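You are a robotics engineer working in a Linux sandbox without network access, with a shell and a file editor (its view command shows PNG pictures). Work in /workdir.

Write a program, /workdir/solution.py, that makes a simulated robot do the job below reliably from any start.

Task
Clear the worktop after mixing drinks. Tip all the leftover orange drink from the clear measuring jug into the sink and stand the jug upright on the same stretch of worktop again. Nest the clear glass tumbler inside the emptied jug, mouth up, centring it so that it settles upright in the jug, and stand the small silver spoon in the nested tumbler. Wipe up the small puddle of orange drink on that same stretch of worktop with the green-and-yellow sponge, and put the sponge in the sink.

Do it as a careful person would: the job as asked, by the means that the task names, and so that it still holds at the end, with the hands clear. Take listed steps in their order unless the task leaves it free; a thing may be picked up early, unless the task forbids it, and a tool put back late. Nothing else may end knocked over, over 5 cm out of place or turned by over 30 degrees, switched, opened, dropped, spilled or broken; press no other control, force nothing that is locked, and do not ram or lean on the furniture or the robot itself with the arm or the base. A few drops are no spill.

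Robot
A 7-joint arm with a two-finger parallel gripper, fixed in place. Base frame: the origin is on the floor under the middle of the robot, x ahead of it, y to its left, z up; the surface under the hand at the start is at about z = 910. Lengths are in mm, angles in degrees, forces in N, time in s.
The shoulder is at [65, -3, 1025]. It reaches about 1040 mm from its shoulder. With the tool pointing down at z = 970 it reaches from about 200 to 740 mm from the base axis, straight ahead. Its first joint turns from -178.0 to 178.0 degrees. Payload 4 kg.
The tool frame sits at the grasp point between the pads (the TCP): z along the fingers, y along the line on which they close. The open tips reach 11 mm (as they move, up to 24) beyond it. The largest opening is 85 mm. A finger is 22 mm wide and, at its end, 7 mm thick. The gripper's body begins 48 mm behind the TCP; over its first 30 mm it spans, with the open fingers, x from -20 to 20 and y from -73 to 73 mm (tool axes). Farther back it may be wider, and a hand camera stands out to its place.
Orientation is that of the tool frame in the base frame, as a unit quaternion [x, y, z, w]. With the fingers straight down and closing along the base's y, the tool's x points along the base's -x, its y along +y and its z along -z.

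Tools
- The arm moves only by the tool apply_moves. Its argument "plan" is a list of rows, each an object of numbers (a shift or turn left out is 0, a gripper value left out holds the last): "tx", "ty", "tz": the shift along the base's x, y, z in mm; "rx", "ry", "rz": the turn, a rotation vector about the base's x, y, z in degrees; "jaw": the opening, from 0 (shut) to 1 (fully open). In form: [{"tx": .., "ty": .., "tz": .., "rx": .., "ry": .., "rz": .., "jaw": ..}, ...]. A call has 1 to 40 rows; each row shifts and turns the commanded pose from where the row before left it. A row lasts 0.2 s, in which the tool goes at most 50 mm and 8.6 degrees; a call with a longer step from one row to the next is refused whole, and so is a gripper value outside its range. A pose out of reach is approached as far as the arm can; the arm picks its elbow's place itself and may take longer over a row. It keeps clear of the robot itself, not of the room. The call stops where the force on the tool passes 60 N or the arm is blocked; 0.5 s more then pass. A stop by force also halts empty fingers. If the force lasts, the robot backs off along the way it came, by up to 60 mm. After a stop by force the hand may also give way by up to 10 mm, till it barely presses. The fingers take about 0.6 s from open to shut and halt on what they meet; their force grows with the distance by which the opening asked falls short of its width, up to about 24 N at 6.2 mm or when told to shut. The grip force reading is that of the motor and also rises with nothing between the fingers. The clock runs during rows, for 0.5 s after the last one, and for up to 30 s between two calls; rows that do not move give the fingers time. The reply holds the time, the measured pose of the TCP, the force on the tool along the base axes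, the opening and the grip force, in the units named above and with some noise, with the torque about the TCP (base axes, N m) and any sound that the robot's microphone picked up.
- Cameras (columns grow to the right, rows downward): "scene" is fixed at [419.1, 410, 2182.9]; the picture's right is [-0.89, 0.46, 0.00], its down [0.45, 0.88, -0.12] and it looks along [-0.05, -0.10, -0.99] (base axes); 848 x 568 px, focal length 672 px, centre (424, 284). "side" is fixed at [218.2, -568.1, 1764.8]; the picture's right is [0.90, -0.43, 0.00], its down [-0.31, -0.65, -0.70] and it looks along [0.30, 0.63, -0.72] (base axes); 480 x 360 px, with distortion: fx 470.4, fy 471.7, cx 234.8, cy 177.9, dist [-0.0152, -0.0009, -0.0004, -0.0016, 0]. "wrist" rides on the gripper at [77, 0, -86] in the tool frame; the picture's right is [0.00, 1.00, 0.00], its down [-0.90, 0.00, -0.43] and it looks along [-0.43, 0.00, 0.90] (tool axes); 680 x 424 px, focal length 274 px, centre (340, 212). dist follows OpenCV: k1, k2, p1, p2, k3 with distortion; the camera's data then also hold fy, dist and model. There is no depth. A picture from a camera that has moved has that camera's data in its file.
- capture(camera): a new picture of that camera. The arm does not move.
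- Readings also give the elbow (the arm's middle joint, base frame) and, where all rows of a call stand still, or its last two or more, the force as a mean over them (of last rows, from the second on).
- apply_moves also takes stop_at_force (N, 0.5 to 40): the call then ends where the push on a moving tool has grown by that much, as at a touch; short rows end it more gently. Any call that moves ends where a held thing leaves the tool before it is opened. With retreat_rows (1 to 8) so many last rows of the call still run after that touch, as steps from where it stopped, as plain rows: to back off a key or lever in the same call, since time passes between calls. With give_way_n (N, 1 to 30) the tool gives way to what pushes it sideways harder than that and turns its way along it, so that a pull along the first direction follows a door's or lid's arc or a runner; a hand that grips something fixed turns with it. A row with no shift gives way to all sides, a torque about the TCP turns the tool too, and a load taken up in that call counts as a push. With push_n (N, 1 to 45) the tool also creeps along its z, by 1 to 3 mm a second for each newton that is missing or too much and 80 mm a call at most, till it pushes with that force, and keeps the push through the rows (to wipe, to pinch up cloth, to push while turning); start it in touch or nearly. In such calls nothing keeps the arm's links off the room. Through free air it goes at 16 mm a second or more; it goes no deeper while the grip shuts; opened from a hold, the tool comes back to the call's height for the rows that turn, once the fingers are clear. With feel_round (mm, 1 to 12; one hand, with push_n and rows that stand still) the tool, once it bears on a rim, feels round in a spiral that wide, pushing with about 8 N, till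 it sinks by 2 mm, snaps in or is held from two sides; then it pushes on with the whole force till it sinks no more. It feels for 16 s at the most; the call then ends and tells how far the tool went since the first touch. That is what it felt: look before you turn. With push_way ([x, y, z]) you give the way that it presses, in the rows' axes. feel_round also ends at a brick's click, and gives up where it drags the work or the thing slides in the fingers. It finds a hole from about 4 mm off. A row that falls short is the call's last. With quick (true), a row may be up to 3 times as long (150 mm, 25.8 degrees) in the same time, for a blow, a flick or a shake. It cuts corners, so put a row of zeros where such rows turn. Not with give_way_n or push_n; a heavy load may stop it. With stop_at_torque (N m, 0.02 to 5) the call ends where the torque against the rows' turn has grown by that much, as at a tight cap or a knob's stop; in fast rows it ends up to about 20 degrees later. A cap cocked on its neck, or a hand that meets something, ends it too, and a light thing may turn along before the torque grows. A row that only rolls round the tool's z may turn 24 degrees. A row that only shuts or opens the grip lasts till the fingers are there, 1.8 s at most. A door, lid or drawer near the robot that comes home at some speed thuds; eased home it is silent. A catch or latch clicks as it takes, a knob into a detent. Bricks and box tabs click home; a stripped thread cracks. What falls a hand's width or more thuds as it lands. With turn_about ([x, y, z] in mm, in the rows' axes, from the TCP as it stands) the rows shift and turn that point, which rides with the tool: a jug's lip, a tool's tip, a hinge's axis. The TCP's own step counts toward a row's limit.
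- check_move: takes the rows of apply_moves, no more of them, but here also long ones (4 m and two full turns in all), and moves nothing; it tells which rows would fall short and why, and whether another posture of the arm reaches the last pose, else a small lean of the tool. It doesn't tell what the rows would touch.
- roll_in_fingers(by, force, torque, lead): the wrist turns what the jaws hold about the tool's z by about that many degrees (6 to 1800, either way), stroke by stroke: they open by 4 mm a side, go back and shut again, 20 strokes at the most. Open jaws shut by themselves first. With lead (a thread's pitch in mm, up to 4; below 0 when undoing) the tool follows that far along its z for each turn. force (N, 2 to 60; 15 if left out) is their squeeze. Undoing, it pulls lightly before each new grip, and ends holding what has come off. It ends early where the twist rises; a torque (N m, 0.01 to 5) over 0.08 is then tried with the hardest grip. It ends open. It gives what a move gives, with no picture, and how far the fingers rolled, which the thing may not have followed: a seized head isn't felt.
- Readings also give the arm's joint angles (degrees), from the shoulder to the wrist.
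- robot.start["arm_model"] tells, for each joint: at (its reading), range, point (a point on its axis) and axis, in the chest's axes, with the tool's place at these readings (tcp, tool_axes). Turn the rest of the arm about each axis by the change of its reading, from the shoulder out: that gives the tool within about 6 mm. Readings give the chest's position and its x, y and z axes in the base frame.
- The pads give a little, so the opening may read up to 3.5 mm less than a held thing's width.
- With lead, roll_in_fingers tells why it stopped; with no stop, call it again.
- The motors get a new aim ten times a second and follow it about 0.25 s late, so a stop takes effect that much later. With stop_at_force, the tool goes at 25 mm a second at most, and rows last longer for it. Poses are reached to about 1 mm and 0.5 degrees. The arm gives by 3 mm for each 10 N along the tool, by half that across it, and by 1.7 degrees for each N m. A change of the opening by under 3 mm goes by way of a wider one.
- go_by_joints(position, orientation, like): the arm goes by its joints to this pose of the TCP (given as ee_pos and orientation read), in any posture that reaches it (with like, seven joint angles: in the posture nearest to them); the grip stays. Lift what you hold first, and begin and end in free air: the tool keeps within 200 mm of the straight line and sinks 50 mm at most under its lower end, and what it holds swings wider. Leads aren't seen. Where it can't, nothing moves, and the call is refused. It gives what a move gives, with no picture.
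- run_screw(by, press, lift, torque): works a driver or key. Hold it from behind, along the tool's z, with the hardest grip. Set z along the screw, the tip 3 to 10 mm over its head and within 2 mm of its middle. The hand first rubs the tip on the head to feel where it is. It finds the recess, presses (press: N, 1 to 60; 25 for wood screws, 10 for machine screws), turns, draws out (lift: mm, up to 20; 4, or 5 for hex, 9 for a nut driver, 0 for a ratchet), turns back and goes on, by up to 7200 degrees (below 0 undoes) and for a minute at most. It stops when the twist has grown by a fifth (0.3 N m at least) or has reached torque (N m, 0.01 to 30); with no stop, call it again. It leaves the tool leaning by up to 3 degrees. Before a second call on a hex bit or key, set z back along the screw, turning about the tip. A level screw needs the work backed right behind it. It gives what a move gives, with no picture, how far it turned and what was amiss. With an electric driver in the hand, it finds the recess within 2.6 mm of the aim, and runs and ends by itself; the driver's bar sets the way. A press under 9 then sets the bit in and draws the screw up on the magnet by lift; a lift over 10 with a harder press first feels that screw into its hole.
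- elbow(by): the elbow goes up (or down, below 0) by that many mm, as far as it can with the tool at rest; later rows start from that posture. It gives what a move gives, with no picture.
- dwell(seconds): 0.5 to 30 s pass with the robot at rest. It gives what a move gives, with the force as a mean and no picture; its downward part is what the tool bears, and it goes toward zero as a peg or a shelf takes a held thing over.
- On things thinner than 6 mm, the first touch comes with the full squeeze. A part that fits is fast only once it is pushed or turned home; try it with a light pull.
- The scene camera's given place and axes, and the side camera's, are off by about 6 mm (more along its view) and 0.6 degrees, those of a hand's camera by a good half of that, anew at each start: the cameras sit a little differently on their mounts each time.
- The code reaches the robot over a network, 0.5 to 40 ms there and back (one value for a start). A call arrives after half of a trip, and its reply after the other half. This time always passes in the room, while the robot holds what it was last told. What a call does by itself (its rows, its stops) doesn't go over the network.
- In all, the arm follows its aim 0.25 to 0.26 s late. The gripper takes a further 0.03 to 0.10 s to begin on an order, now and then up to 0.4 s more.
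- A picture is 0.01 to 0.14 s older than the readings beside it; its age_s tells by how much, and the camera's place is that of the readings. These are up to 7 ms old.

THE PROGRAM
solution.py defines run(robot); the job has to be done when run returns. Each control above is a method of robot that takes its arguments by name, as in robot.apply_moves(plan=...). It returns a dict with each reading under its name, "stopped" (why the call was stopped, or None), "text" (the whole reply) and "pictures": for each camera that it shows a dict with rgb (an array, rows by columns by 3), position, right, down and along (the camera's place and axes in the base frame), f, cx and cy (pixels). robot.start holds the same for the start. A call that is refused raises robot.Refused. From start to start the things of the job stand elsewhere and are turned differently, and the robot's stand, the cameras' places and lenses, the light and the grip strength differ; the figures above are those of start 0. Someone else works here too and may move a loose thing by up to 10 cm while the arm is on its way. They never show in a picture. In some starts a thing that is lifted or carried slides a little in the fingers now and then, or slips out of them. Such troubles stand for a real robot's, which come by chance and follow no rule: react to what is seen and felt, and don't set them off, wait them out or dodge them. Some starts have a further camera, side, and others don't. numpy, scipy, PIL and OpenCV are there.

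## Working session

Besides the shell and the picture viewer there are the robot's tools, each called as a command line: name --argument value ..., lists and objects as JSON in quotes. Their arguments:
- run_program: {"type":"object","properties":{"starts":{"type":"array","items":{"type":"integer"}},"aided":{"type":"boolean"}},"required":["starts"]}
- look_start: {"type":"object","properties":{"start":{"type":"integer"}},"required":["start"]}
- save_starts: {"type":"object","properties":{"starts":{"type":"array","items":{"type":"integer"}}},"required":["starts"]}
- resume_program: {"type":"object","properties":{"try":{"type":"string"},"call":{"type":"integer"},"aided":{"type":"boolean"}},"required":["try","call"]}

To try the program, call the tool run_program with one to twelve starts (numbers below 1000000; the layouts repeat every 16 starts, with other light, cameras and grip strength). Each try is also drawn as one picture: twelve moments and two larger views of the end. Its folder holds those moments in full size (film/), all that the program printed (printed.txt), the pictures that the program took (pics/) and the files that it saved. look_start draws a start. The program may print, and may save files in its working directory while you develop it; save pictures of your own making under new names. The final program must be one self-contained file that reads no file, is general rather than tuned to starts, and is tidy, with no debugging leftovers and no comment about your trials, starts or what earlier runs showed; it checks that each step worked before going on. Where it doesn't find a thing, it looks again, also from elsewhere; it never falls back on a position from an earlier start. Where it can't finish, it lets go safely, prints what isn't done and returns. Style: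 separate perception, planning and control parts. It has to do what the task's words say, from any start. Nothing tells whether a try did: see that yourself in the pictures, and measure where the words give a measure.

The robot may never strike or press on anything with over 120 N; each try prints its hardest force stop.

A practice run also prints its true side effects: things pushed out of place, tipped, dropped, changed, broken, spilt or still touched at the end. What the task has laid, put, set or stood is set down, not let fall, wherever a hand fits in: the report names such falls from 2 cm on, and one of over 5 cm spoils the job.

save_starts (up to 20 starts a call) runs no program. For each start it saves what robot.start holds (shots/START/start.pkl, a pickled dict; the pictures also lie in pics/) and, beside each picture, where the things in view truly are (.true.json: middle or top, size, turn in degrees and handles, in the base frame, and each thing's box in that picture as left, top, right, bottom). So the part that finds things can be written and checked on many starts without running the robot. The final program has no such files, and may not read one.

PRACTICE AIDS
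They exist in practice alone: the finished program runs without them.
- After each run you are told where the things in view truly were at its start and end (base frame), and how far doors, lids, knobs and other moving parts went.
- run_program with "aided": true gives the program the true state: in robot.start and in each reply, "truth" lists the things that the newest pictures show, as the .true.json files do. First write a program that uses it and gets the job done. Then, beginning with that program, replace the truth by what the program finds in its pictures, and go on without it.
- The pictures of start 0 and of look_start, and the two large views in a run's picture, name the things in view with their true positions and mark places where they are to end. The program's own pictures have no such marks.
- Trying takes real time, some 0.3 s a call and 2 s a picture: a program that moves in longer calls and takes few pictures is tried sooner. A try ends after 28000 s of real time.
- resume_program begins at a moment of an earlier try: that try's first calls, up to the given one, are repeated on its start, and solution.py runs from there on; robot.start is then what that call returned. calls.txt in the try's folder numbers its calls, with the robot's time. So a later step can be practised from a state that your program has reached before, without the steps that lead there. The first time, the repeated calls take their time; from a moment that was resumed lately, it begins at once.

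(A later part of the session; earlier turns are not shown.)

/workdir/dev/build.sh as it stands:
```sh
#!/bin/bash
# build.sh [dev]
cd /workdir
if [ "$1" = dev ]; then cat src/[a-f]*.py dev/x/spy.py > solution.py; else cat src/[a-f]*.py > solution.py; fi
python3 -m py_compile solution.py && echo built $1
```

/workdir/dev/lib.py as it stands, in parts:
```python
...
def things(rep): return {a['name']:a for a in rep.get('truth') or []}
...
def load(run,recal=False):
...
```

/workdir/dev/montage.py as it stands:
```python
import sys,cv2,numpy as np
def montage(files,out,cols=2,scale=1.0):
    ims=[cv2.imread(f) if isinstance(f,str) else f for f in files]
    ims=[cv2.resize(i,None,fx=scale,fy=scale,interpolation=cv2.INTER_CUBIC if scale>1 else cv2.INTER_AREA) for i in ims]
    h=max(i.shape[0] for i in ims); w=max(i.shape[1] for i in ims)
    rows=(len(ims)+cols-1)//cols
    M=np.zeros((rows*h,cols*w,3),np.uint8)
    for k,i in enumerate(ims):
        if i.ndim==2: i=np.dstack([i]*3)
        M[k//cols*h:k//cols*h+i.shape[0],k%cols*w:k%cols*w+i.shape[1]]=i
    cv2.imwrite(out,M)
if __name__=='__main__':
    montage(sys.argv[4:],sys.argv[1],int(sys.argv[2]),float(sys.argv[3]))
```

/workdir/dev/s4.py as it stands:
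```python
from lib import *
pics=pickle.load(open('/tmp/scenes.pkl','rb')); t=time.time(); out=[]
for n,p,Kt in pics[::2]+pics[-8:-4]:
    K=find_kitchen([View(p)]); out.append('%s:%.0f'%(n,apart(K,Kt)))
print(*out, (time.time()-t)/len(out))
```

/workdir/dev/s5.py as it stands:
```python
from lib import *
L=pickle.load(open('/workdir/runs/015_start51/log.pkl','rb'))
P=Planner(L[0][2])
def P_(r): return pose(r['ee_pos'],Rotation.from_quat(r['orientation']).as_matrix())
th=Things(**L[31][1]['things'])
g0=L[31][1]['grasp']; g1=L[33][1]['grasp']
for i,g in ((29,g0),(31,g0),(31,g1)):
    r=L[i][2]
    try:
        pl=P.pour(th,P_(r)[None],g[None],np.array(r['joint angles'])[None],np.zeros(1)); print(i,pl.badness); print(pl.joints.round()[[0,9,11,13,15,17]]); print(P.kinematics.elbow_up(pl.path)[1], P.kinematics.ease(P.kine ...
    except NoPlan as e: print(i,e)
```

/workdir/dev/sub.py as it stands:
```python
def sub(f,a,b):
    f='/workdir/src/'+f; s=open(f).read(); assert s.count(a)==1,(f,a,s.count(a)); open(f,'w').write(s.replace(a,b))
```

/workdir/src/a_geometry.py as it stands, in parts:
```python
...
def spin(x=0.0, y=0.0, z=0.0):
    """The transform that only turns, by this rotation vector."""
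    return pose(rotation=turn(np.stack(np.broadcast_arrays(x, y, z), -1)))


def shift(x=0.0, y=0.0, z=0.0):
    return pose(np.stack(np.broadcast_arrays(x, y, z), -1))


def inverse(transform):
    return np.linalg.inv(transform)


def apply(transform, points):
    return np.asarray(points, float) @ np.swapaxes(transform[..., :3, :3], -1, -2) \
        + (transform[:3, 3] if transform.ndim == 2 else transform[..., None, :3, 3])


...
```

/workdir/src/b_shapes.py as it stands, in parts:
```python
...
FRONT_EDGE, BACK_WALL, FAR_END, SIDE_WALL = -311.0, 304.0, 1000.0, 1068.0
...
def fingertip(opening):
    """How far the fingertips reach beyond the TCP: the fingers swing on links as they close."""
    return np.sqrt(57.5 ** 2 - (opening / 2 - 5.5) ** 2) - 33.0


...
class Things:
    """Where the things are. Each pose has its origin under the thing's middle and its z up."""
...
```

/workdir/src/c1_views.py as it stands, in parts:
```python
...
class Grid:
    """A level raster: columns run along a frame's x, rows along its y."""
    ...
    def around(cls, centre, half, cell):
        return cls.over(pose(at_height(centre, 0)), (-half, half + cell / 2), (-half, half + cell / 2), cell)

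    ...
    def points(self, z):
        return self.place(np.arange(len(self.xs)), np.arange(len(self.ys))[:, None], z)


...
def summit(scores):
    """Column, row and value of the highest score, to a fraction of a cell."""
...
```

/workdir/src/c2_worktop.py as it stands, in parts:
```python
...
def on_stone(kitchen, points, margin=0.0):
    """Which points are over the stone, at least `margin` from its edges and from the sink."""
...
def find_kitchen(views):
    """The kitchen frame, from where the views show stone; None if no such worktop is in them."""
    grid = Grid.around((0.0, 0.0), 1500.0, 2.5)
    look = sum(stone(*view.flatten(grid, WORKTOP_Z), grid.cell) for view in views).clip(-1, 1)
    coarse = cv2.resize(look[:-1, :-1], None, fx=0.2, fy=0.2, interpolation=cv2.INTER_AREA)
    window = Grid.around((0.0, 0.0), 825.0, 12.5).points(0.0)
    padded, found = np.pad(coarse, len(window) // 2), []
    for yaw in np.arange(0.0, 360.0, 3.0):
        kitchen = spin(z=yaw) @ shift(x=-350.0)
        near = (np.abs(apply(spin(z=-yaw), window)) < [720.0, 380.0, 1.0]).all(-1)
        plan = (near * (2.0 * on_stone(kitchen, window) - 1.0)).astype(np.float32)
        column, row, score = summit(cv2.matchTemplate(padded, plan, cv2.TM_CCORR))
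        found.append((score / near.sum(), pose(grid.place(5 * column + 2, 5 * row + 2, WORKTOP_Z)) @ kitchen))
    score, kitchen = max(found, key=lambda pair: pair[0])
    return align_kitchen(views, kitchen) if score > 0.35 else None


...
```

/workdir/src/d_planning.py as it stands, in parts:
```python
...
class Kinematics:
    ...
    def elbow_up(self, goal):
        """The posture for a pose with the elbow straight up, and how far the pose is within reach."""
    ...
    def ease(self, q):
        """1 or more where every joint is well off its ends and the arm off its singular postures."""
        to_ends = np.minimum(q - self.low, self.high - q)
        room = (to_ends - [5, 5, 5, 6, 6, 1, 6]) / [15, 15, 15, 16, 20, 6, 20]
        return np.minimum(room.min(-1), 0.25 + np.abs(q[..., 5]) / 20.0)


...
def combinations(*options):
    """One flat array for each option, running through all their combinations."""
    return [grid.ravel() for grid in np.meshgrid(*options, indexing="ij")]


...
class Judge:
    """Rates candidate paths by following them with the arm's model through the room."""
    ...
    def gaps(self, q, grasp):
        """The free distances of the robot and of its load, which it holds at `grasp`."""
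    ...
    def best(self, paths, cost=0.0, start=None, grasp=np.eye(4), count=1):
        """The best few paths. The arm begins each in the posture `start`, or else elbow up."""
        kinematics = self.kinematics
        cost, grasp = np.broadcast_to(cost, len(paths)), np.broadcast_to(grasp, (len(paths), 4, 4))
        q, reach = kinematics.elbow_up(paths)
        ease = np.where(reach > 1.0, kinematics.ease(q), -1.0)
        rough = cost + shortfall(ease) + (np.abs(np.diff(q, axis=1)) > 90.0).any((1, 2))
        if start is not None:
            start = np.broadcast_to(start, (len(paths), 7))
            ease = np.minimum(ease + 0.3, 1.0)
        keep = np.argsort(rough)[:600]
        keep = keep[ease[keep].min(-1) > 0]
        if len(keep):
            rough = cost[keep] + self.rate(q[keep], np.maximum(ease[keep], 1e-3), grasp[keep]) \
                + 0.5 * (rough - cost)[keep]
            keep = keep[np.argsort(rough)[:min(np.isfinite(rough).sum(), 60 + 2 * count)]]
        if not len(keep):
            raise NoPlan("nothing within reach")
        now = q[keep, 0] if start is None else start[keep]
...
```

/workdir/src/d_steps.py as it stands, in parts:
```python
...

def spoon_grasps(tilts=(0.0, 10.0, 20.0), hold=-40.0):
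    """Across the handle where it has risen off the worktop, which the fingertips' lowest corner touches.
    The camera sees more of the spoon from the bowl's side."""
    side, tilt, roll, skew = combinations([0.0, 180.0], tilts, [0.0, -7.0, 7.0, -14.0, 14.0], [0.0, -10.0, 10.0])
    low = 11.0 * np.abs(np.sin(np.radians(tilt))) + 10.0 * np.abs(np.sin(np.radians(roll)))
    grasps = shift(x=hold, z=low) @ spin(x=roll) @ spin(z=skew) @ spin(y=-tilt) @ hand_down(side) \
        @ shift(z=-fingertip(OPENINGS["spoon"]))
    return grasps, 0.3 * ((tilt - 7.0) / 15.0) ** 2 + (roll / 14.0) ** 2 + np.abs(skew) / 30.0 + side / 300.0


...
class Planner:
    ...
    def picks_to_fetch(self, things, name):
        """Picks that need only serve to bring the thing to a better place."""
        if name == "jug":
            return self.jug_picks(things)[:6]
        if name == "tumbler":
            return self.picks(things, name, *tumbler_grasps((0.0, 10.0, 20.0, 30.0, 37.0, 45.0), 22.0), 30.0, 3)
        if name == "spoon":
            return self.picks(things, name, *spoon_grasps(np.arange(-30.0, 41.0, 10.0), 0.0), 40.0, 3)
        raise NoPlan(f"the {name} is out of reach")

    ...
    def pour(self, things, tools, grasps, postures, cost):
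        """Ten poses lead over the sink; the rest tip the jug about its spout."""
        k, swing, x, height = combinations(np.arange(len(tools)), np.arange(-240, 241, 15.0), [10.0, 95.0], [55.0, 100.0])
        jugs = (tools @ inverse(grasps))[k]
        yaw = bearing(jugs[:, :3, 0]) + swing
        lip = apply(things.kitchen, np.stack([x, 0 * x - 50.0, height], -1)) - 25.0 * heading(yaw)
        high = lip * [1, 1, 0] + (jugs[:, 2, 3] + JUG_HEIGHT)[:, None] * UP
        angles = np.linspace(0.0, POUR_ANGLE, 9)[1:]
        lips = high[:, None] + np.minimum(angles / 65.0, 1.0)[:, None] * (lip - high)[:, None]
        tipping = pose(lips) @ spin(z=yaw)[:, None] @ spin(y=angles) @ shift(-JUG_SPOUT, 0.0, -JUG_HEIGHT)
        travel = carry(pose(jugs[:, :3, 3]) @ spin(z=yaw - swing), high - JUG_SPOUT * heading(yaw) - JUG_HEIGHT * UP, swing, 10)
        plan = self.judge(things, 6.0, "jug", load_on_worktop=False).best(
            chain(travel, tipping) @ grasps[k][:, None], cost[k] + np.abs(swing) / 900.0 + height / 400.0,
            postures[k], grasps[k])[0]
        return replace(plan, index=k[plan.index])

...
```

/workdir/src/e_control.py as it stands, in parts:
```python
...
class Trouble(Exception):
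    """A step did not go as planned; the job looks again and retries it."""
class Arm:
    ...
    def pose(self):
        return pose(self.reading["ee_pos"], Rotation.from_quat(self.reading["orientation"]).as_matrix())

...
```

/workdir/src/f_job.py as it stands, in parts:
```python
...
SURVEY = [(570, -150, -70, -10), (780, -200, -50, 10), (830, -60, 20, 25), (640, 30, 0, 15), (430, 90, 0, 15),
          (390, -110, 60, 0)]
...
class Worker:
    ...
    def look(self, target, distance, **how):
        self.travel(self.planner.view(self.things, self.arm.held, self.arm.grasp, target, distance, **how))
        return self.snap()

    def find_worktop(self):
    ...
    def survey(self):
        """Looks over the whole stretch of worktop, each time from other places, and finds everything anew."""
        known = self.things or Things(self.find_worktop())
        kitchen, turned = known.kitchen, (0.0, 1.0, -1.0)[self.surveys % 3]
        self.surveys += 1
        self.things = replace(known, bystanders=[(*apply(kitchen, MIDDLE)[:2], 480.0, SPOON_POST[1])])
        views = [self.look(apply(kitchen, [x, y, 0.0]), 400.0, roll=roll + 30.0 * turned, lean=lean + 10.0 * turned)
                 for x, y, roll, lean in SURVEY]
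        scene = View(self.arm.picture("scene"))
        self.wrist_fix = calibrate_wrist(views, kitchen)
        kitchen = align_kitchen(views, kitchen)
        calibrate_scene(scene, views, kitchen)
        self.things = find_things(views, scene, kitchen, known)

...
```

```bash
cd /workdir; grep -n "def find_kitchen" src/*.py; python3 - <<'E'
import sys; sys.path.insert(0,'dev')
from sub import sub
F='c2_worktop.py'
sub(F,'''    coarse = cv2.resize(look[:-1, :-1], None, fx=0.2, fy=0.2, interpolation=cv2.INTER_AREA)
    window = Grid.around((0.0, 0.0), 825.0, 12.5).points(0.0)
    padded, found = np.pad(coarse, len(window) // 2), []
    for yaw in np.arange(0.0, 360.0, 3.0):
        kitchen = spin(z=yaw) @ shift(x=-350.0)
        near = (np.abs(apply(spin(z=-yaw), window)) < [720.0, 380.0, 1.0]).all(-1)
        plan = (near * (2.0 * on_stone(kitchen, window) - 1.0)).astype(np.float32)
        column, row, score = summit(cv2.matchTemplate(padded, plan, cv2.TM_CCORR))
        found.append''','''    coarse = cv2.medianBlur(cv2.resize(look[:-1, :-1], None, fx=0.2, fy=0.2, interpolation=cv2.INTER_AREA), 5)
    window = Grid.around((0.0, 0.0), 900.0, 12.5).points(0.0)
    padded, centres, found = np.pad(coarse, len(window) // 2), grid.points(0.0)[2::5, 2::5], []
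    for yaw in np.arange(0.0, 360.0, 3.0):
        kitchen = spin(z=yaw) @ shift(x=-350.0)
        near = (np.abs(apply(spin(z=-yaw), window)) < [750.0, 420.0, 1.0]).all(-1)
        plan = (near * (2.0 * on_stone(kitchen, window) - 1.0)).astype(np.float32)
        robot = apply(inverse(kitchen), -centres)
        in_front = (robot[..., 1] < FRONT_EDGE) & (np.linalg.norm(robot, axis=-1) < 1000.0)
        column, row, score = summit(cv2.matchTemplate(padded, plan, cv2.TM_CCORR) * in_front)
        found.append''')
sub(F,'''"""The kitchen frame, from where the views show stone; None if no such worktop is in them."""''','''"""The kitchen frame, from where the views show stone; None if they show no worktop that the robot stands at."""''')
sub('f_job.py','''        known = self.things or Things(self.find_worktop())
''','''        proven = self.things is not None and self.things.puddle is not None
        known = self.things if proven else Things(self.find_worktop())
''')
sub('f_job.py','''        views = [self.look(apply(kitchen, [x, y, 0.0]), 400.0, roll=roll + 30.0 * turned, lean=lean + 10.0 * turned)
                 for x, y, roll, lean in SURVEY]
''','''        views = []
        for x, y, roll, lean in SURVEY:
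            with suppress(NoPlan):
                views.append(self.look(apply(kitchen, [x, y, 0.0]), 400.0, roll=roll + 30.0 * turned, lean=lean + 10.0 * turned))
        if len(views) < 4:
            raise Trouble("the hand camera cannot get over the worktop")
''')
sub('d_planning.py','''            ease = np.minimum(ease + 0.3, 1.0)
''','''            ease = np.where(reach > 1.0, np.clip(ease + 0.3, 0.05, 1.0), -1.0)      # the elbow may give way
''')
E
cd dev; timeout 300 python3 s4.py;  timeout 100 python3 s5.py | grep -v "^ *\["; timeout 400 python3 tplan.py | tail -20
```

```text
src/c2_worktop.py:19:def find_kitchen(views):
s0:8 s2:5 s4:11 s6:17 s8:23 s10:6 s12:23 s14:16 start0:8 start12:23 start17:11 start22:12 start31:10 start101:19 start103:5 start106:21 start109:23 start111:19 start99:12 start34:13 start36:14 start38:9 start40:7 start42:19 start44:13 start46:15 start48:7 start50:13 start52:17 start54:15 start56:10 start58:3 start51:19 start52:17 start53:20 start54:15 1.0002227822939556
29 0.4302607742370831
31 0.3135941075704164
31 nothing within reach
0 jug b0.6 t30 | stand b1.7 [ 708. -146.] r579 | tumbler b0.5 t0 | spoon b0.2 t10 CAM+1 | t60 | sponge b0.0 t0 t1
1 jug b0.8 t30 | stand b1.1 [ 588. -206.] r464 | tumbler b0.4 t0 | spoon b0.2 t10 CAM+1 | t60 | sponge b0.3 t20 t1
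2 jug b0.8 t15 | stand b1.3 [ 628. -186.] r463 | tumbler b0.0 t0 | spoon b0.8 t10 CAM-1 | t60 | sponge b0.2 t20 t2
3 jug b0.7 t15 | stand b0.8 [ 668. -166.] r525 | tumbler b0.0 t0 | spoon b0.3 t20 CAM+1 | t50 | sponge b0.0 t0 t2
4 jug b1.0 t30 | stand b4.1 [368.  34.] r544 | tumbler b0.3 t10 | FETCH b0.4 t10 b0.6 [ 628. -246.] | spoon b0.3 t10 CAM+1 | t60 | sponge b0.0 t0 t3
5 jug b0.9 t30 | stand b3.6 [ 588. -166.] r534 | tumbler b0.3 t10 | FETCH b0.3 t7 b0.8 [ 388. -246.] | spoon b0.2 t10 CAM+1 | t60 | sponge b0.0 t0 t4
6 jug b0.4 t15 | stand b4.0 [ 708. -206.] r573 | FETCH b0.3 t20 b0.7 [348. -66.] | tumbler b0.5 t0 | spoon b0.8 t11 CAM+1 | t61 | sponge b0.7 t40 t4
7 jug b0.6 t30 | stand b7.0 [548. -86.] r580 | tumbler b0.5 t0 | FETCH b0.9 t7 b0.9 [ 428. -246.] | spoon b0.3 t10 CAM+1 | t60 | sponge b0.9 t30 t5
8 jug b0.9 t30 | stand b2.5 [ 588. -206.] r524 | FETCH b0.6 t37 b0.2 [328. -86.] | tumbler b0.0 t0 | spoon b0.3 t20 CAM+1 | t50 | sponge b0.0 t0 t4
9 jug b0.7 t40 | stand b3.2 [ 788. -206.] r603 | FETCH b0.3 t20 b0.5 [ 548. -206.] | tumbler b0.5 t0 | spoon b0.2 t10 CAM+1 | t60 | sponge b0.0 t0 t5
10 jug b1.3 t30 | stand b2.1 [ 648. -226.] r520 | tumbler b0.1 t0 | spoon b1.4 t24 CAM+1 | t51 | sponge b0.1 t10 t3
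11 jug b0.5 t15 | stand b0.7 [ 588. -206.] r477 | tumbler b0.0 t0 | spoon b0.2 t10 CAM+1 | t60 | sponge b0.1 t10 t2
12 jug b0.7 t30 | stand b1.4 [ 568. -206.] r456 | tumbler b0.1 t0 | spoon b0.2 t10 CAM+1 | t60 | sponge b0.2 t20 t2
13 jug b0.7 t4 | stand b0.7 [ 608. -146.] r513 | tumbler b0.0 t0 | spoon b0.2 t10 CAM+1 | t60 | sponge b0.2 t20 t2
14 jug b1.0 t30 | stand b2.8 [ 588. -106.] r576 | FETCH b0.5 t30 b0.8 [ 488. -226.] | tumbler b0.5 t0 | spoon b0.2 t10 CAM+1 | t60 | sponge b0.0 t0 t4
15 jug b1.3 t15 | stand b3.1 [348.  14.] r567 | FETCH b0.3 t20 b0.8 [ 488. -186.] | tumbler b0.5 t0 | spoon b0.2 t10 CAM+1 | t60 | sponge b0.6 t0 t6
```

```bash
cd /workdir/dev; cat >> s5.py <<'E'
_b=Judge.best
def best(self,paths,cost=0.,start=None,grasp=np.eye(4),count=1):
    q,reach=self.kinematics.elbow_up(paths); ok=reach.min(-1)>1
    r,l=self.gaps(q,np.broadcast_to(grasp,(len(paths),4,4)))
    print(len(paths),ok.sum(),'robot ok',(ok&(r.min(-1)>2)).sum(),'load ok',(ok&(l.min(-1)>-8)).sum())
    e=self.kinematics.ease(q)
    for i in np.flatnonzero(ok&(r.min(-1)>-30))[:12]: print(i,r[i].round()[9:],l[i].round()[9:],q[i,-1].round())
    return _b(self,paths,cost,start,grasp,count)
Judge.best=best
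r=L[31][2]
for g in (g0,g1):
    try: print(P.pour(th,P_(r)[None],g[None],np.array(r['joint angles'])[None],np.zeros(1)).index)
    except NoPlan as e: print(e)
E
timeout 100 python3 s5.py | tail -30
```

```text
[123.2 127.4 131.5 135.4 139.3 143.1 146.7 150.3 153.8 157.1 191.4 229.4 267.6 301.6 323.5 327.6 328.6 326.6] [ 3.8  3.8  3.9  4.   4.   4.1  4.   4.   3.9  3.9  3.3  2.8  2.3  1.8  1.6  1.5  1.2 -0.5]
31 nothing within reach
132 58 robot ok 14 load ok 42
48 [ 34.  27.  24.  24.  34.  61.  82.  38. -29.] [-23. -15.  -1.  13.  32.  32.  15.  18.  15.] [  41.   65.    0.  148.  -20. -147.  -62.]
49 [34. 27. 24. 24. 34. 58. 63. 68. 14.] [-23. -17. -18.   0.  -4.   9.   1.  -8. -18.] [  41.   54.    0.  151.  -17. -139.  -58.]
53 [55. 50. 40. 43. 43. 62. 75. 81. 13.] [ 0.  3.  5.  6. 18. 16.  7.  5. -0.] [  20.   54.    0.  151.   33. -138.  -35.]
55 [-4.  0. -1. 21. 38. 49. 59. 79. 13.] [-40. -41. -34. -22. -12. -10. -11. -19. -31.] [  -5.   56.    0.  153. -115.  132.  159.]
57 [74. 68. 55. 54. 53. 61. 81. 82. 13.] [22. 22. 23. 27. 32. 32. 19. 16. 10.] [   3.   51.    0.  144. -118.  123.  144.]
58 [ 31.  29.  29.  39.  64.  96.  94.  43. -26.] [-18. -15.  -9.   6.  25.  27.  23.  28.  14.] [-16.  60.   0. 140. -95. 119. 152.]
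59 [31. 29. 29. 39. 64. 73. 78. 88. 19.] [-18. -19. -12. -10.  -2.  19.   9.  -5. -12.] [-16.  50.   0. 142. -99. 118. 144.]
60 [ 91.  82.  68.  58.  62.  60.  74.  43. -26.] [40. 41. 47. 61. 66. 60. 60. 51. 48.] [ -5.  57.   0. 130. -98. 117. 138.]
61 [91. 82. 68. 58. 62. 60. 74. 88. 19.] [40. 41. 41. 49. 50. 51. 34. 23. 22.] [  -5.   49.    0.  132. -101.  116.  131.]
62 [ 65.  56.  59.  58.  73.  99. 104.  43. -26.] [ 5.  5.  8. 25. 41. 53. 49. 48. 34.] [-20.  57.   0. 127. -85. 115. 134.]
63 [65. 56. 59. 59. 73. 95. 98. 82. 19.] [ 5.  5.  5.  9. 19. 27. 24. 19. 11.] [-20.  49.   0. 129. -88. 116. 127.]
64 [ 79.  76.  79.  61.  59.  59.  64.  43. -26.] [58. 59. 64. 74. 63. 59. 71. 57. 51.] [ -7.  57.   0. 117. -87. 116. 123.]
0
132 64 robot ok 0 load ok 42
45 [11.  2.  6.  7. 31. 44. 44. 56. -1.] [-50. -41. -27. -17.  -5.  -3.  -8. -17. -37.] [ 57.  54.   0. 139. 128. 128. 118.]
49 [33. 25. 29. 26. 41. 59. 63. 61. -6.] [-25. -19. -19.  -0.  -5.   9.   1.  -9. -19.] [  43.   58.    0.  148.  -25. -143.  -62.]
53 [53. 47. 43. 44. 49. 69. 76. 61. -7.] [-2.  2.  4.  4. 16. 15.  6.  4. -1.] [  23.   59.    0.  150.   29. -146.  -35.]
55 [-4. -2.  3. 29. 37. 49. 61. 61. -7.] [-42. -42. -32. -22. -14. -11. -12. -19. -31.] [  -0.   61.    0.  153. -114.  140.  166.]
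57 [71. 66. 55. 60. 56. 68. 83. 61. -7.] [20. 21. 21. 25. 31. 31. 18. 15.  9.] [   6.   55.    0.  144. -119.  130.  149.]
59 [29. 33. 31. 44. 67. 72. 79. 67. -1.] [-20. -21. -14. -12.  -3.  16.   8.  -7. -13.] [-14.  55.   0. 143. -99. 124. 150.]
61 [88. 77. 66. 61. 63. 65. 81. 61. -7.] [39. 40. 40. 48. 48. 50. 33. 22. 21.] [  -3.   53.    0.  133. -102.  121.  137.]
63 [61. 57. 58. 62. 80. 96. 98. 67. -1.] [ 3.  3.  3.  8. 16. 26. 23. 17.  9.] [-18.  53.   0. 130. -89. 119. 133.]
65 [77. 74. 76. 62. 64. 62. 70. 67. -1.] [57. 58. 58. 63. 67. 67. 49. 32. 23.] [ -6.  53.   0. 120. -91. 119. 122.]
67 [ 67.  66.  70.  80.  88. 106.  93.  48.  -1.] [30. 30. 29. 28. 38. 42. 41. 34. 32.] [-18.  53.   0. 116. -81. 121. 118.]
69 [69. 75. 83. 62. 55. 58. 58. 67. -1.] [74. 75. 74. 78. 73. 76. 64. 43. 27.] [ -6.  55.   0. 105. -84. 123. 108.]
71 [ 62.  68.  85.  98.  95. 105. 101.  63.  -1.] [54. 57. 56. 53. 56. 62. 55. 51. 46.] [-16.  56.   0. 102. -76. 127. 106.]
nothing within reach
```

```bash
cd /workdir; python3 - <<'E'
import sys; sys.path.insert(0,'dev')
from sub import sub
sub('d_steps.py','''np.arange(-240, 241, 15.0), [10.0, 95.0], [55.0, 100.0])''','''np.arange(-240, 241, 15.0), [10.0, 95.0],
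                                           [55.0, 100.0, 135.0])''')
sub('d_steps.py','''cost[k] + np.abs(swing) / 900.0 + height / 400.0,''','''cost[k] + np.abs(swing) / 900.0 + (height / 180.0) ** 2,''')
E
cd dev; timeout 100 python3 s5.py | grep -E "^(29|31) "; awk '/^7[0-9] /{p=1} /^14[0-9] /{p=0} p' ../runs/015_start58/dev.txt | grep -v "survey" | cut -c1-200
```

```text
29 0.4889027495457251
31 0.3722360828790584
31 0.5625
70 stand_spoon/stand_spoon/take_for_jug/take/pick_up/set_fingers/rest 164.1 [572.4, -58.8, 1168.8] F [0.0, 0.2, 0.6] w 29.7 0.0 q [-7, 31, -1, 42, 0, 107, 30] 
71 stand_spoon/stand_spoon/take_for_jug/take/pick_up/travel/swing 167.3 [700.0, -106.5, 1086.7] F [0.4, 0.7, 0.9] w 29.7 0.1 q [-6, 46, 1, 30, 7, 97, -18] 
72 stand_spoon/stand_spoon/take_for_jug/take/pick_up/travel/swing 170.5 [805.5, -147.0, 996.3] F [-0.3, -0.1, -0.9] w 29.7 0.0 q [-4, 61, 4, 19, 13, 85, -66] 
73 stand_spoon/stand_spoon/take_for_jug/take/pick_up/aimed/snap wrist
   # find spoon n1 score 18.1 at [ 824.3 -203.3] err [0.3 0.7 0. ] yaw 1 t1.8
   MOVED spoon [824.0, -204.0, 919.0] -> [824.0, -113.0, 919.0] yaw -82.0 -81.0 tilt 0
74 stand_spoon/stand_spoon/take_for_jug/take/pick_up/feel 174.8 [811.3, -153.7, 957.2] F [0.0, 0.0, -0.6] w 29.7 0.0 q [-4, 62, 4, 25, 13, 78, -67] 
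75 stand_spoon/stand_spoon/take_for_jug/take/pick_up/aimed/snap wrist
   # find spoon n1 score 9.9 at [ 735.6 -167.9] err [-88.4 -54.9   0. ] yaw -57 t1.8
76 stand_spoon/stand_spoon/take_for_jug/take/pick_up/retracing/back_along/go 178.4 [805.9, -147.5, 995.8] F [0.4, 0.0, -0.6] w 29.7 0.1 q [-4, 61, 4, 19, 13, 85, -66] 
!!! Trouble: the spoon is not where it was
77 clear_hand/rise/go 180.9 [689.2, -123.7, 1139.6] F [-0.2, 0.3, -0.1] w 29.7 0.1 q [-3, 37, 1, 41, 16, 87, -67] 
   # calibrate_wrist (array([-0.6,  1.1,  2.2]), array([ 0.1, -0.1, -0.3])) t3.2
   # find jug n6 score 22.4 at [573.5 -60.6] err [0.1 0.7 0.5] yaw 2 t4.5
   # find tumbler n6 score 21.8 at [571.9 -60.7] err [-0.1 -0.7 -4. ] yaw -76 t0.9
   # find spoon n6 score 31.5 at [ 826.8 -118. ] err [ 2.8 -5.   0. ] yaw 3 t5.7
   # find sponge n6 score 31.2 at [662.3 288.1] err [-0.7  0.1 -0.5] yaw 35 t2.1
   # find tumbler n6 score 26.1 at [572.  -59.7] err [-0.   0.3  0. ] yaw -76 t0.1
   # find_bystanders (25, np.float64(146.0)) t1.0
93 stand_spoon/stand_spoon/take_for_jug/take/pick_up/set_fingers 220.9 [448.8, 144.2, 1198.9] F [0.1, 0.5, 0.1] w 29.7 0.1 q [4, 11, -1, 70, -22, 97, 111] 
94 stand_spoon/stand_spoon/take_for_jug/take/pick_up/set_fingers/rest 222.0 [448.8, 144.3, 1198.9] F [0.2, -0.4, -0.4] w 29.7 0.1 q [4, 11, -1, 70, -22, 97, 111] 
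95 stand_spoon/stand_spoon/take_for_jug/take/pick_up/travel/swing 225.3 [558.3, 100.2, 1164.6] F [0.7, -0.1, 0.6] w 29.7 0.1 q [2, 23, -1, 57, -15, 94, 62] 
96 stand_spoon/stand_spoon/take_for_jug/take/pick_up/travel/swing 228.4 [656.3, 48.5, 1117.9] F [0.4, 0.5, 0.7] w 29.7 0.0 q [1, 35, 1, 45, -9, 92, 13] 
97 stand_spoon/stand_spoon/take_for_jug/take/pick_up/travel/swing 231.7 [740.5, -10.1, 1059.9] F [0.7, 0.5, -0.3] w 29.7 0.1 q [-1, 48, 1, 32, -1, 89, -37] 
98 stand_spoon/stand_spoon/take_for_jug/take/pick_up/travel/swing 234.9 [806.1, -72.0, 996.9] F [-0.4, 1.2, 0.7] w 29.7 0.1 q [-3, 60, 2, 20, 5, 86, -86] 
99 stand_spoon/stand_spoon/take_for_jug/take/pick_up/aimed/snap wrist
   # find spoon n1 score 17.9 at [ 824.5 -112.7] err [0.5 0.3 0. ] yaw 0 t1.9
100 stand_spoon/stand_spoon/take_for_jug/take/pick_up/feel 239.4 [810.4, -69.6, 956.9] F [-0.3, -0.3, -0.3] w 29.7 0.1 q [-2, 60, 3, 27, 5, 79, -89] 
101 stand_spoon/stand_spoon/take_for_jug/take/pick_up/aimed/snap wrist
   # find spoon n1 score 16.4 at [ 824.7 -112.9] err [0.7 0.1 0. ] yaw 0 t1.8
102 stand_spoon/stand_spoon/take_for_jug/take/pick_up/lower/feel 242.2 [812.6, -70.9, 949.1] F [-0.8, 0.0, 0.1] w 29.7 0.1 q [-2, 60, 3, 27, 5, 78, -89] 
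103 stand_spoon/stand_spoon/take_for_jug/take/pick_up/lower/feel 244.7 [812.7, -70.1, 938.6] F [-0.2, -0.2, 0.6] w 29.7 0.2 q [-2, 60, 3, 29, 5, 77, -89] stopped in row 10: the force on the tool chang
   MOVED spoon [824.0, -113.0, 919.0] -> [815.0, -115.0, 919.0] yaw -81.0 -98.0 tilt 16
104 stand_spoon/stand_spoon/take_for_jug/take/pick_up/close_on/set_fingers 246.1 [812.7, -70.1, 940.4] F [-0.3, 0.2, 2.4] w 0.0 21.2 q [-2, 60, 3, 29, 5, 77, -89] 
105 stand_spoon/stand_spoon/take_for_jug/take/pick_up/close_on/set_fingers/rest 247.1 [812.7, -70.1, 940.4] F [-0.5, 0.1, 2.6] w 0.0 21.6 q [-2, 60, 3, 29, 5, 77, -89] 
106 stand_spoon/stand_spoon/take_for_jug/take/pick_up/close_on/set_fingers 248.0 [812.8, -69.9, 938.8] F [0.6, 0.4, 0.8] w 29.9 0.1 q [-2, 60, 3, 29, 5, 77, -89] 
107 stand_spoon/stand_spoon/take_for_jug/take/pick_up/close_on/set_fingers/rest 249.1 [812.8, -69.9, 938.8] F [-0.8, 0.6, -0.2] w 29.9 0.1 q [-2, 60, 3, 29, 5, 77, -89] 
108 stand_spoon/stand_spoon/take_for_jug/take/pick_up/retracing/back_along/go 251.0 [805.2, -66.4, 997.3] F [-0.8, -0.4, -0.2] w 29.9 0.0 q [-2, 60, 3, 18, 4, 88, -88] 
!!! Trouble: the fingers missed the spoon
109 clear_hand/rise/go 253.6 [685.6, -54.2, 1139.0] F [-0.1, -0.2, -1.0] w 29.9 0.1 q [0, 36, 4, 41, 5, 90, -88] 
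   # calibrate_wrist (array([-0.9,  1.9,  2.1]), array([ 0.2, -0.1, -0.3])) t3.1
   # find jug n6 score 23.9 at [573.  -60.8] err [-0.2  0.6  0.5] yaw 2 t5.1
   # find tumbler n6 score 21.0 at [571.2 -61. ] err [-0.8 -1.  -4. ] yaw -76 t1.0
   # find spoon n6 score 43.5 at [ 816.7 -115. ] err [-0.3  1.   0. ] yaw 1 t6.4
   # find sponge n6 score 28.9 at [662.1 287.5] err [-0.9 -0.5 -0.5] yaw 34 t2.7
   # find tumbler n6 score 31.5 at [571.7 -59.5] err [-0.3  0.5  0. ] yaw -76 t0.1
   # find_bystanders (21, np.float64(126.0)) t1.1
124 stand_spoon/stand_spoon/take_for_jug/take/pick_up/set_fingers 291.6 [496.7, 194.9, 1205.7] F [-1.0, -0.2, -0.9] w 29.9 0.0 q [15, 20, -3, 53, -10, 101, 36] 
125 stand_spoon/stand_spoon/take_for_jug/take/pick_up/set_fingers/rest 292.6 [496.7, 194.9, 1205.7] F [0.5, 0.7, -0.2] w 29.9 0.0 q [15, 20, -3, 53, -10, 101, 36] 
126 stand_spoon/stand_spoon/take_for_jug/take/pick_up/travel/swing 295.4 [628.5, 120.9, 1146.7] F [1.3, -0.8, -0.9] w 29.9 0.0 q [9, 33, -1, 43, -4, 95, -4] 
127 stand_spoon/stand_spoon/take_for_jug/take/pick_up/travel/swing 298.1 [732.5, 17.9, 1076.0] F [0.1, 0.4, -0.7] w 29.9 0.1 q [3, 46, 0, 34, 3, 89, -44] 
128 stand_spoon/stand_spoon/take_for_jug/take/pick_up/travel/swing 300.9 [803.6, -104.0, 996.0] F [0.2, 0.7, -0.1] w 29.9 0.1 q [-3, 58, 4, 24, 7, 83, -84] 
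129 stand_spoon/stand_spoon/take_for_jug/take/pick_up/aimed/snap wrist
   # find spoon n1 score 21.3 at [ 817.5 -114.9] err [0.5 1.1 0. ] yaw 1 t1.9
130 stand_spoon/stand_spoon/take_for_jug/take/pick_up/feel 305.2 [809.2, -108.1, 957.3] F [-0.1, 0.2, 1.2] w 29.9 0.3 q [-4, 59, 1, 29, 10, 77, -86] 
131 stand_spoon/stand_spoon/take_for_jug/take/pick_up/aimed/snap wrist
   # find spoon n1 score 19.2 at [ 817.8 -115.2] err [0.8 0.8 0. ] yaw 1 t1.8
132 stand_spoon/stand_spoon/take_for_jug/take/pick_up/lower/feel 308.0 [812.6, -110.1, 948.7] F [0.4, -1.4, -0.1] w 29.9 0.1 q [-4, 60, 1, 28, 10, 77, -86] 
133 stand_spoon/stand_spoon/take_for_jug/take/pick_up/lower/feel 310.4 [811.5, -110.3, 939.2] F [-0.1, -0.4, 0.2] w 29.9 0.1 q [-4, 60, 1, 30, 10, 75, -86] stopped in row 10: the force on the tool cha
   MOVED spoon [817.0, -116.0, 919.0] -> [811.0, -114.0, 924.0] yaw -98.0 -98.0 tilt 73
134 stand_spoon/stand_spoon/take_for_jug/take/pick_up/close_on/set_fingers 311.6 [811.5, -110.3, 939.5] F [0.8, 0.5, 0.3] w 2.4 24.8 q [-4, 60, 1, 30, 10, 75, -86] 
135 stand_spoon/stand_spoon/take_for_jug/take/pick_up/close_on/set_fingers/rest 312.6 [811.5, -110.3, 939.5] F [0.9, 0.0, 0.9] w 2.4 25.0 q [-4, 60, 1, 30, 10, 75, -86] 
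136 stand_spoon/stand_spoon/take_for_jug/take/pick_up/go 313.5 [811.3, -109.3, 951.3] F [0.2, -0.2, -0.3] w 2.4 24.8 q [-4, 60, 1, 29, 10, 76, -86] 
137 stand_spoon/stand_spoon/take_for_jug/take/pick_up/go 314.9 [800.0, -107.6, 976.7] F [0.9, -0.3, -0.9] w 2.4 24.9 q [-4, 57, 1, 31, 10, 77, -85] 
138 stand_spoon/stand_spoon/take_for_jug/take/pick_up/snap wrist
   HELD spoon true centre in tool [ 1.   4.  15.8] thought [ 0.4 -0.7 21.6] tilt 73 w 2.4
   # find_in_hand spoon score 3.2 apart 49.1 centre [10.8 -2.  21.1] turn [-0.2 12.2  1.4] t1.8
139 stand_spoon/stand_spoon/take_for_jug/take/put/go 323.1 [527.6, 245.4, 978.2] F [-0.2, 0.8, -0.9] w 2.4 25.4 q [41, 31, 5, 80, 17, 67, -138] 
```

```bash
cd /workdir/dev; cat > s6.py <<'E'
from lib import *
L=pickle.load(open('/workdir/runs/015_start58/log.pkl','rb'))
def P_(r): return pose(r['ee_pos'],Rotation.from_quat(r['orientation']).as_matrix())
for i in (103,133):
    sp=L[i][1]['things']['spoon']; g=inverse(sp)@P_(L[i][2]); print(g.round(2)*[100,100,100,1]); 
    for s in(-1,1): print('tip',apply(g,[[-11,s*15,fingertip(30)],[11,s*15,fingertip(30)]]))
E
timeout 100 python3 s6.py; awk '/^139 /{p=1} /^19[0-9] /{p=0} p' ../runs/015_start58/dev.txt | grep -v "survey" | sed 's/stand_spoon\///g; s/take_for_jug\/take\///'| cut -c1-170
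```

```text
[[ 97.  -17.   17.  -44.2]
 [-21.  -96.   21.   -4.8]
 [ 13.  -24.  -96.   28.6]
 [  0.    0.    0.    1. ]]
tip [[-48.2  16.8   8. ]
 [-26.8  12.2  10.8]]
tip [[-53.4 -11.9   0.8]
 [-32.1 -16.5   3.6]]
[[ 97.   17.   17.   -4.1]
 [ 12.  -96.   26.   -6.9]
 [ 21.  -23.  -95.   29.2]
 [  0.    0.    0.    1. ]]
tip [[-13.2  12.3   7.9]
 [  8.1  15.   12.6]]
tip [[ -8.  -16.4   0.9]
 [ 13.3 -13.7   5.5]]
139 put/go 323.1 [527.6, 245.4, 978.2] F [-0.2, 0.8, -0.9] w 2.4 25.4 q [41, 31, 5, 80, 17, 67, -138] 
140 put/snap wrist
   HELD spoon true centre in tool [ 1.2  3.9 15.3] thought [ 0.4 -0.7 21.6] tilt 73 w 2.4
   # find_in_hand spoon score 3.2 apart 43.8 centre [ 7.9 -1.6 21.2] turn [ 1.7 11.3  1.8] t1.5
141 put/lower/feel 326.2 [527.2, 245.1, 950.0] F [-0.1, 0.4, -0.9] w 2.4 24.7 q [41, 32, 5, 83, 17, 63, -139] 
142 put/lower/feel 328.2 [528.1, 244.7, 939.7] F [0.0, 0.2, 0.2] w 2.4 25.2 q [41, 33, 6, 84, 17, 62, -140] stopped in row 7: the force on the tool changed by as much as 
   MOVED spoon [527.0, 241.0, 924.0] -> [528.0, 240.0, 919.0] yaw -104.0 -114.0 tilt 17
143 put/let_go/set_fingers 329.1 [528.1, 244.7, 939.6] F [0.5, -0.7, 0.6] w 30.2 0.0 q [41, 33, 6, 84, 17, 62, -140] 
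144 put/let_go/set_fingers/rest 330.2 [528.1, 244.7, 939.7] F [-0.2, 0.7, -0.2] w 30.2 0.0 q [41, 33, 6, 84, 17, 62, -140] 
145 put/go 332.3 [521.1, 252.3, 998.6] F [0.0, 0.1, 0.9] w 30.2 0.1 q [42, 30, 6, 78, 16, 71, -138] 
146 put/snap wrist
   # find spoon n1 score 18.6 at [528.4 240.6] err [0.4 0.6 0. ] yaw -1 t1.9
147 pick_up/set_fingers 335.1 [521.1, 252.2, 998.5] F [1.2, -0.8, -0.6] w 30.2 0.0 q [42, 30, 6, 78, 16, 71, -138] 
148 pick_up/set_fingers/rest 336.1 [521.1, 252.2, 998.5] F [-0.5, 0.4, 0.5] w 30.2 0.1 q [42, 30, 6, 78, 16, 71, -138] 
149 pick_up/travel/swing 338.2 [548.6, 285.6, 994.6] F [-1.0, 0.3, -0.8] w 30.2 0.1 q [34, 45, 3, 50, 3, 94, -146] 
150 pick_up/aimed/snap wrist
   # find spoon n1 score 17.4 at [528.8 240.7] err [0.8 0.7 0. ] yaw -1 t1.6
151 pick_up/feel 342.1 [548.3, 282.4, 954.7] F [0.0, 0.1, -0.1] w 30.2 0.0 q [34, 45, 3, 56, 3, 87, -147] 
152 pick_up/aimed/snap wrist
   # find spoon n1 score 16.6 at [528.2 240.6] err [0.2 0.6 0. ] yaw -1 t1.5
153 pick_up/lower/feel 344.6 [546.1, 280.6, 945.7] F [-0.8, -0.3, 0.4] w 30.2 0.0 q [34, 45, 2, 58, 4, 86, -148] 
154 pick_up/lower/feel 347.3 [546.8, 280.6, 935.1] F [-0.6, -0.9, 0.7] w 30.2 0.0 q [34, 46, 2, 59, 4, 84, -148] stopped in row 11: the force on the tool changed by as mu
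155 pick_up/close_on/set_fingers 348.4 [547.1, 280.7, 935.8] F [0.4, -0.2, 2.4] w 10.9 30.8 q [34, 46, 2, 59, 4, 84, -148] 
156 pick_up/close_on/set_fingers/rest 349.5 [547.0, 280.7, 935.8] F [-0.3, 0.4, 2.9] w 10.9 30.9 q [34, 46, 2, 59, 4, 84, -148] 
157 pick_up/go 350.4 [546.2, 280.3, 949.7] F [-0.1, -0.5, -1.1] w 10.9 30.5 q [34, 45, 2, 57, 4, 86, -148] 
158 pick_up/go 352.1 [528.1, 270.1, 1005.5] F [-0.2, -0.1, -0.8] w 10.9 30.9 q [34, 41, 2, 56, 4, 93, -147] 
159 pick_up/snap wrist
   HELD spoon true centre in tool [41.7 -0.4 24.3] thought [40.7 -0.  23.5] tilt 17 w 10.9
   # find_in_hand spoon score 6.2 apart 46.9 centre [42.   0.7 32.2] turn [ -2.  -12.6  -2.1] t1.6
160 look_at_jug/look/travel/swing 355.1 [528.1, 270.1, 1076.2] F [-0.3, -0.9, -0.8] w 10.9 30.7 q [34, 41, 3, 43, 3, 105, -146] 
161 look_at_jug/look/travel/swing 358.3 [533.0, 153.9, 1163.3] F [-0.2, -0.4, 0.0] w 10.9 30.6 q [15, 30, 1, 45, -7, 108, -98] 
162 look_at_jug/look/travel/swing 361.5 [500.8, 55.3, 1250.1] F [-0.2, 0.4, -0.7] w 10.9 30.9 q [-4, 19, 2, 47, -19, 111, -49] 
163 look_at_jug/look/travel/swing 364.7 [440.0, -10.0, 1330.1] F [0.2, 0.4, 0.1] w 10.9 30.8 q [-22, 9, 1, 50, -30, 114, 0] 
164 look_at_jug/look/travel/swing 366.7 [520.0, -12.0, 1189.7] F [-0.9, -1.3, -0.9] w 10.9 30.9 q [-19, 13, 0, 72, -27, 89, 9] 
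165 look_at_jug/look/snap wrist
   HELD spoon true centre in tool [41.2 -1.3 25.4] thought [42.   0.7 32.2] tilt 45 w 10.9
   # find jug n1 score 15.5 at [572.9 -60.6] err [-0.5  0.7  0.5] yaw 2 t0.5
   # find tumbler n1 score 23.2 at [571.4 -59.7] err [-0.6  0.3  0. ] yaw -76 t0.0
166 travel/swing 369.9 [526.6, -49.7, 1176.5] F [0.4, 0.6, -0.6] w 10.9 30.6 q [-11, 9, -2, 75, -4, 79, 48] 
167 travel/swing 372.6 [552.5, -78.6, 1215.2] F [0.0, 0.7, -1.0] w 2.7 25.3 q [-3, 6, -4, 78, 18, 69, 87] 
168 travel/swing 375.4 [587.5, -70.9, 1295.7] F [0.5, -0.9, -0.3] w 2.7 26.0 q [6, 2, -4, 82, 40, 59, 127] 
169 travel/swing 376.6 [587.7, -71.0, 1226.3] F [1.2, 0.1, -1.1] w 2.7 25.6 q [6, 2, -4, 95, 46, 49, 116] 
170 snap wrist
   HELD spoon true centre in tool [40.6 -3.8 31.3] thought [42.   0.7 32.2] tilt 98 w 2.7
   # find_in_hand spoon score 3.6 apart 25.6 centre [34.8  1.9 36.1] turn [ 0.5 -5.4 -1.4] t1.4
171 lower/feel 384.8 [582.3, -65.6, 1083.3] F [0.1, 0.6, -0.9] w 2.7 25.9 q [9, 8, -3, 116, 73, 36, 80] 
172 lower/feel 387.1 [582.4, -66.8, 1066.1] F [0.0, 0.3, 0.1] w 2.7 25.9 q [13, 9, 1, 118, 77, 34, 75] stopped in row 9: the force on the tool changed by as much as was a
   MOVED spoon [582.0, -70.0, 1016.0] -> [587.0, -77.0, 1007.0] yaw 171.0 151.0 tilt 60
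173 let_go/set_fingers 388.1 [582.4, -66.8, 1066.1] F [0.1, -0.2, 0.8] w 29.7 0.0 q [13, 9, 1, 118, 77, 34, 75] 
174 let_go/set_fingers/rest 389.1 [582.4, -66.8, 1066.1] F [0.9, -0.1, -0.2] w 29.7 0.2 q [13, 9, 1, 118, 77, 34, 75] 
175 go 393.0 [540.2, -41.7, 1152.1] F [0.2, -0.2, 0.0] w 29.7 0.2 q [16, -1, -2, 112, 58, 47, 95] 
176 look_at_jug/look/travel/swing 396.2 [520.2, -35.2, 1167.0] F [-0.6, -0.9, -0.3] w 29.7 0.1 q [15, -5, -5, 111, 54, 49, 47] 
177 look_at_jug/look/travel/swing 399.4 [500.3, -28.7, 1179.0] F [-0.3, -0.3, 0.4] w 29.7 0.0 q [21, -8, 0, 112, 52, 51, -2] 
178 look_at_jug/look/travel/swing 402.6 [479.6, -21.8, 1189.0] F [-0.3, 1.0, 0.7] w 29.7 0.1 q [22, -12, -1, 112, 49, 53, -50] 
179 look_at_jug/look/travel/swing 405.7 [458.0, -15.8, 1196.1] F [0.8, -0.4, 0.7] w 29.7 0.0 q [24, -16, 0, 112, 45, 55, -98] 
180 look_at_jug/look/travel/swing 407.2 [458.2, -16.0, 1125.5] F [0.1, -0.2, 0.2] w 29.7 0.1 q [25, -13, 0, 124, 55, 46, -113] 
181 look_at_jug/look/snap wrist
182 look_at_jug/look/travel/swing 409.9 [481.6, -57.9, 1164.1] F [-0.3, -0.3, -0.3] w 29.7 0.0 q [20, -6, 6, 104, 37, 60, -76] 
183 look_at_jug/look/travel/swing 412.5 [501.2, -64.9, 1196.7] F [-0.2, -0.3, -0.7] w 29.7 0.1 q [16, 2, 13, 84, 18, 74, -37] 
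184 look_at_jug/look/travel/swing 415.1 [528.8, -55.0, 1242.8] F [-0.5, -0.8, -0.8] w 29.7 0.0 q [-6, 9, 2, 63, 0, 88, 0] 
185 look_at_jug/look/travel/swing 416.5 [528.9, -55.3, 1173.2] F [0.0, 0.1, 0.2] w 29.7 0.0 q [-6, 7, 1, 78, 0, 74, 0] 
186 look_at_jug/look/snap wrist
   # find jug n1 score 12.8 at [572.7 -60.7] err [-1.4  0.3  0.5] yaw -2 t0.6
   # find tumbler n1 score 21.6 at [571.4 -59.6] err [-0.6  0.4  0. ] yaw -76 t0.0
   # standing_spoon 12.253 t0.4
187 wipe_puddle/wipe_puddle/take/pick_up/set_fingers 418.8 [529.1, -55.4, 1173.3] F [-0.9, 0.2, -0.4] w 85.0 0.0 q [-6, 8, 1, 78, 0, 75, 0] 
188 wipe_puddle/wipe_puddle/take/pick_up/set_fingers/rest 419.8 [529.1, -55.4, 1173.3] F [0.1, 0.3, -0.3] w 85.0 0.0 q [-6, 8, 1, 78, 0, 75, 0] 
189 wipe_puddle/wipe_puddle/take/pick_up/travel/swing 422.5 [655.1, 283.1, 1072.1] F [0.6, -0.1, 0.0] w 85.0 0.1 q [24, 45, -1, 35, -1, 90, 9] 
```

```bash
cd /workdir; python3 - <<'E'
import sys; sys.path.insert(0,'dev')
from sub import sub
sub('d_steps.py','''def spoon_grasps(tilts=(0.0, 10.0, 20.0), hold=-40.0):''','''def spoon_grasps(tilts=(0.0, 10.0, 20.0), rolls=(0.0, -7.0, 7.0), hold=-40.0):''')
sub('d_steps.py','''combinations([0.0, 180.0], tilts, [0.0, -7.0, 7.0, -14.0, 14.0], [0.0, -10.0, 10.0])''','''combinations([0.0, 180.0], tilts, rolls, [0.0, -10.0, 10.0])''')
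sub('d_steps.py','''*spoon_grasps(np.arange(-30.0, 41.0, 10.0), 0.0), 40.0, 3)''','''*spoon_grasps(np.arange(-30, 41, 10.0), np.arange(-14, 15, 7.0), 0.0), 40.0, 3)''')
E
cd dev; timeout 400 python3 tplan.py | cut -c1-150; cd ..; dev/build.sh dev
```

```text
0 jug b0.6 t30 | stand b1.7 [ 708. -146.] r579 | tumbler b0.5 t0 | spoon b0.2 t10 CAM+1 | t60 | sponge b0.0 t0 t1
1 jug b0.9 t30 | stand b1.1 [ 588. -206.] r464 | tumbler b0.4 t0 | spoon b0.2 t10 CAM+1 | t60 | sponge b0.3 t20 t2
2 jug b0.8 t15 | stand b1.3 [ 628. -186.] r463 | tumbler b0.0 t0 | spoon b0.8 t10 CAM-1 | t60 | sponge b0.2 t20 t2
3 jug b0.7 t15 | stand b0.7 [ 648. -186.] r497 | tumbler b0.0 t0 | spoon b0.3 t20 CAM+1 | t50 | sponge b0.0 t0 t2
4 jug b1.0 t30 | stand b3.3 [368.  34.] r544 | tumbler b0.3 t10 | FETCH b0.4 t10 b0.6 [ 628. -246.] | spoon b0.3 t10 CAM+1 | t60 | sponge b0.0 t0 t3
5 jug b0.9 t30 | stand b2.2 [ 588. -166.] r534 | tumbler b0.3 t10 | FETCH b0.3 t7 b0.8 [ 388. -246.] | spoon b0.2 t10 CAM+1 | t60 | sponge b0.0 t0 t3
6 jug b0.5 t40 | stand b4.0 [ 708. -206.] r573 | FETCH b0.3 t20 b0.7 [348. -66.] | tumbler b0.5 t0 | spoon b0.8 t11 CAM+1 | t61 | sponge b0.7 t40 t4
7 jug b0.5 t30 | stand b6.7 [548. -86.] r580 | tumbler b0.5 t0 | FETCH b0.9 t7 b0.9 [ 428. -246.] | spoon b0.3 t10 CAM+1 | t60 | sponge b0.9 t30 t4
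8 jug b0.9 t40 | stand b2.3 [ 588. -206.] r524 | FETCH b0.6 t37 b0.2 [328. -86.] | tumbler b0.0 t0 | spoon b0.3 t20 CAM+1 | t50 | sponge b0.0 t0 t3
9 jug b0.6 t40 | stand b3.2 [ 788. -206.] r603 | FETCH b0.3 t20 b0.5 [ 548. -206.] | tumbler b0.5 t0 | spoon b0.2 t10 CAM+1 | t60 | sponge b0.0 t0 t5
10 jug b1.4 t30 | stand b2.1 [ 648. -226.] r520 | tumbler b0.1 t0 | spoon b1.4 t22 CAM+1 | t49 | sponge b0.1 t10 t3
11 jug b0.5 t30 | stand b0.7 [ 588. -206.] r477 | tumbler b0.0 t0 | spoon b0.2 t10 CAM+1 | t60 | sponge b0.1 t10 t2
12 jug b0.7 t15 | stand b1.5 [ 568. -186.] r471 | tumbler b0.1 t0 | spoon b0.2 t10 CAM+1 | t60 | sponge b0.3 t20 t2
13 jug b0.7 t4 | stand b0.7 [ 608. -146.] r513 | tumbler b0.0 t0 | spoon b0.2 t10 CAM+1 | t60 | sponge b0.2 t20 t2
14 jug b1.1 t30 | stand b2.8 [ 588. -106.] r576 | FETCH b0.5 t30 b0.8 [ 488. -226.] | tumbler b0.5 t0 | spoon b0.2 t10 CAM+1 | t60 | sponge b0.0 t0 t3
15 jug b1.4 t15 | stand b3.1 [348.  14.] r567 | FETCH b0.3 t20 b0.8 [ 488. -186.] | tumbler b0.5 t0 | spoon b0.2 t10 CAM+1 | t60 | sponge b0.6 t0 t4
built dev
```

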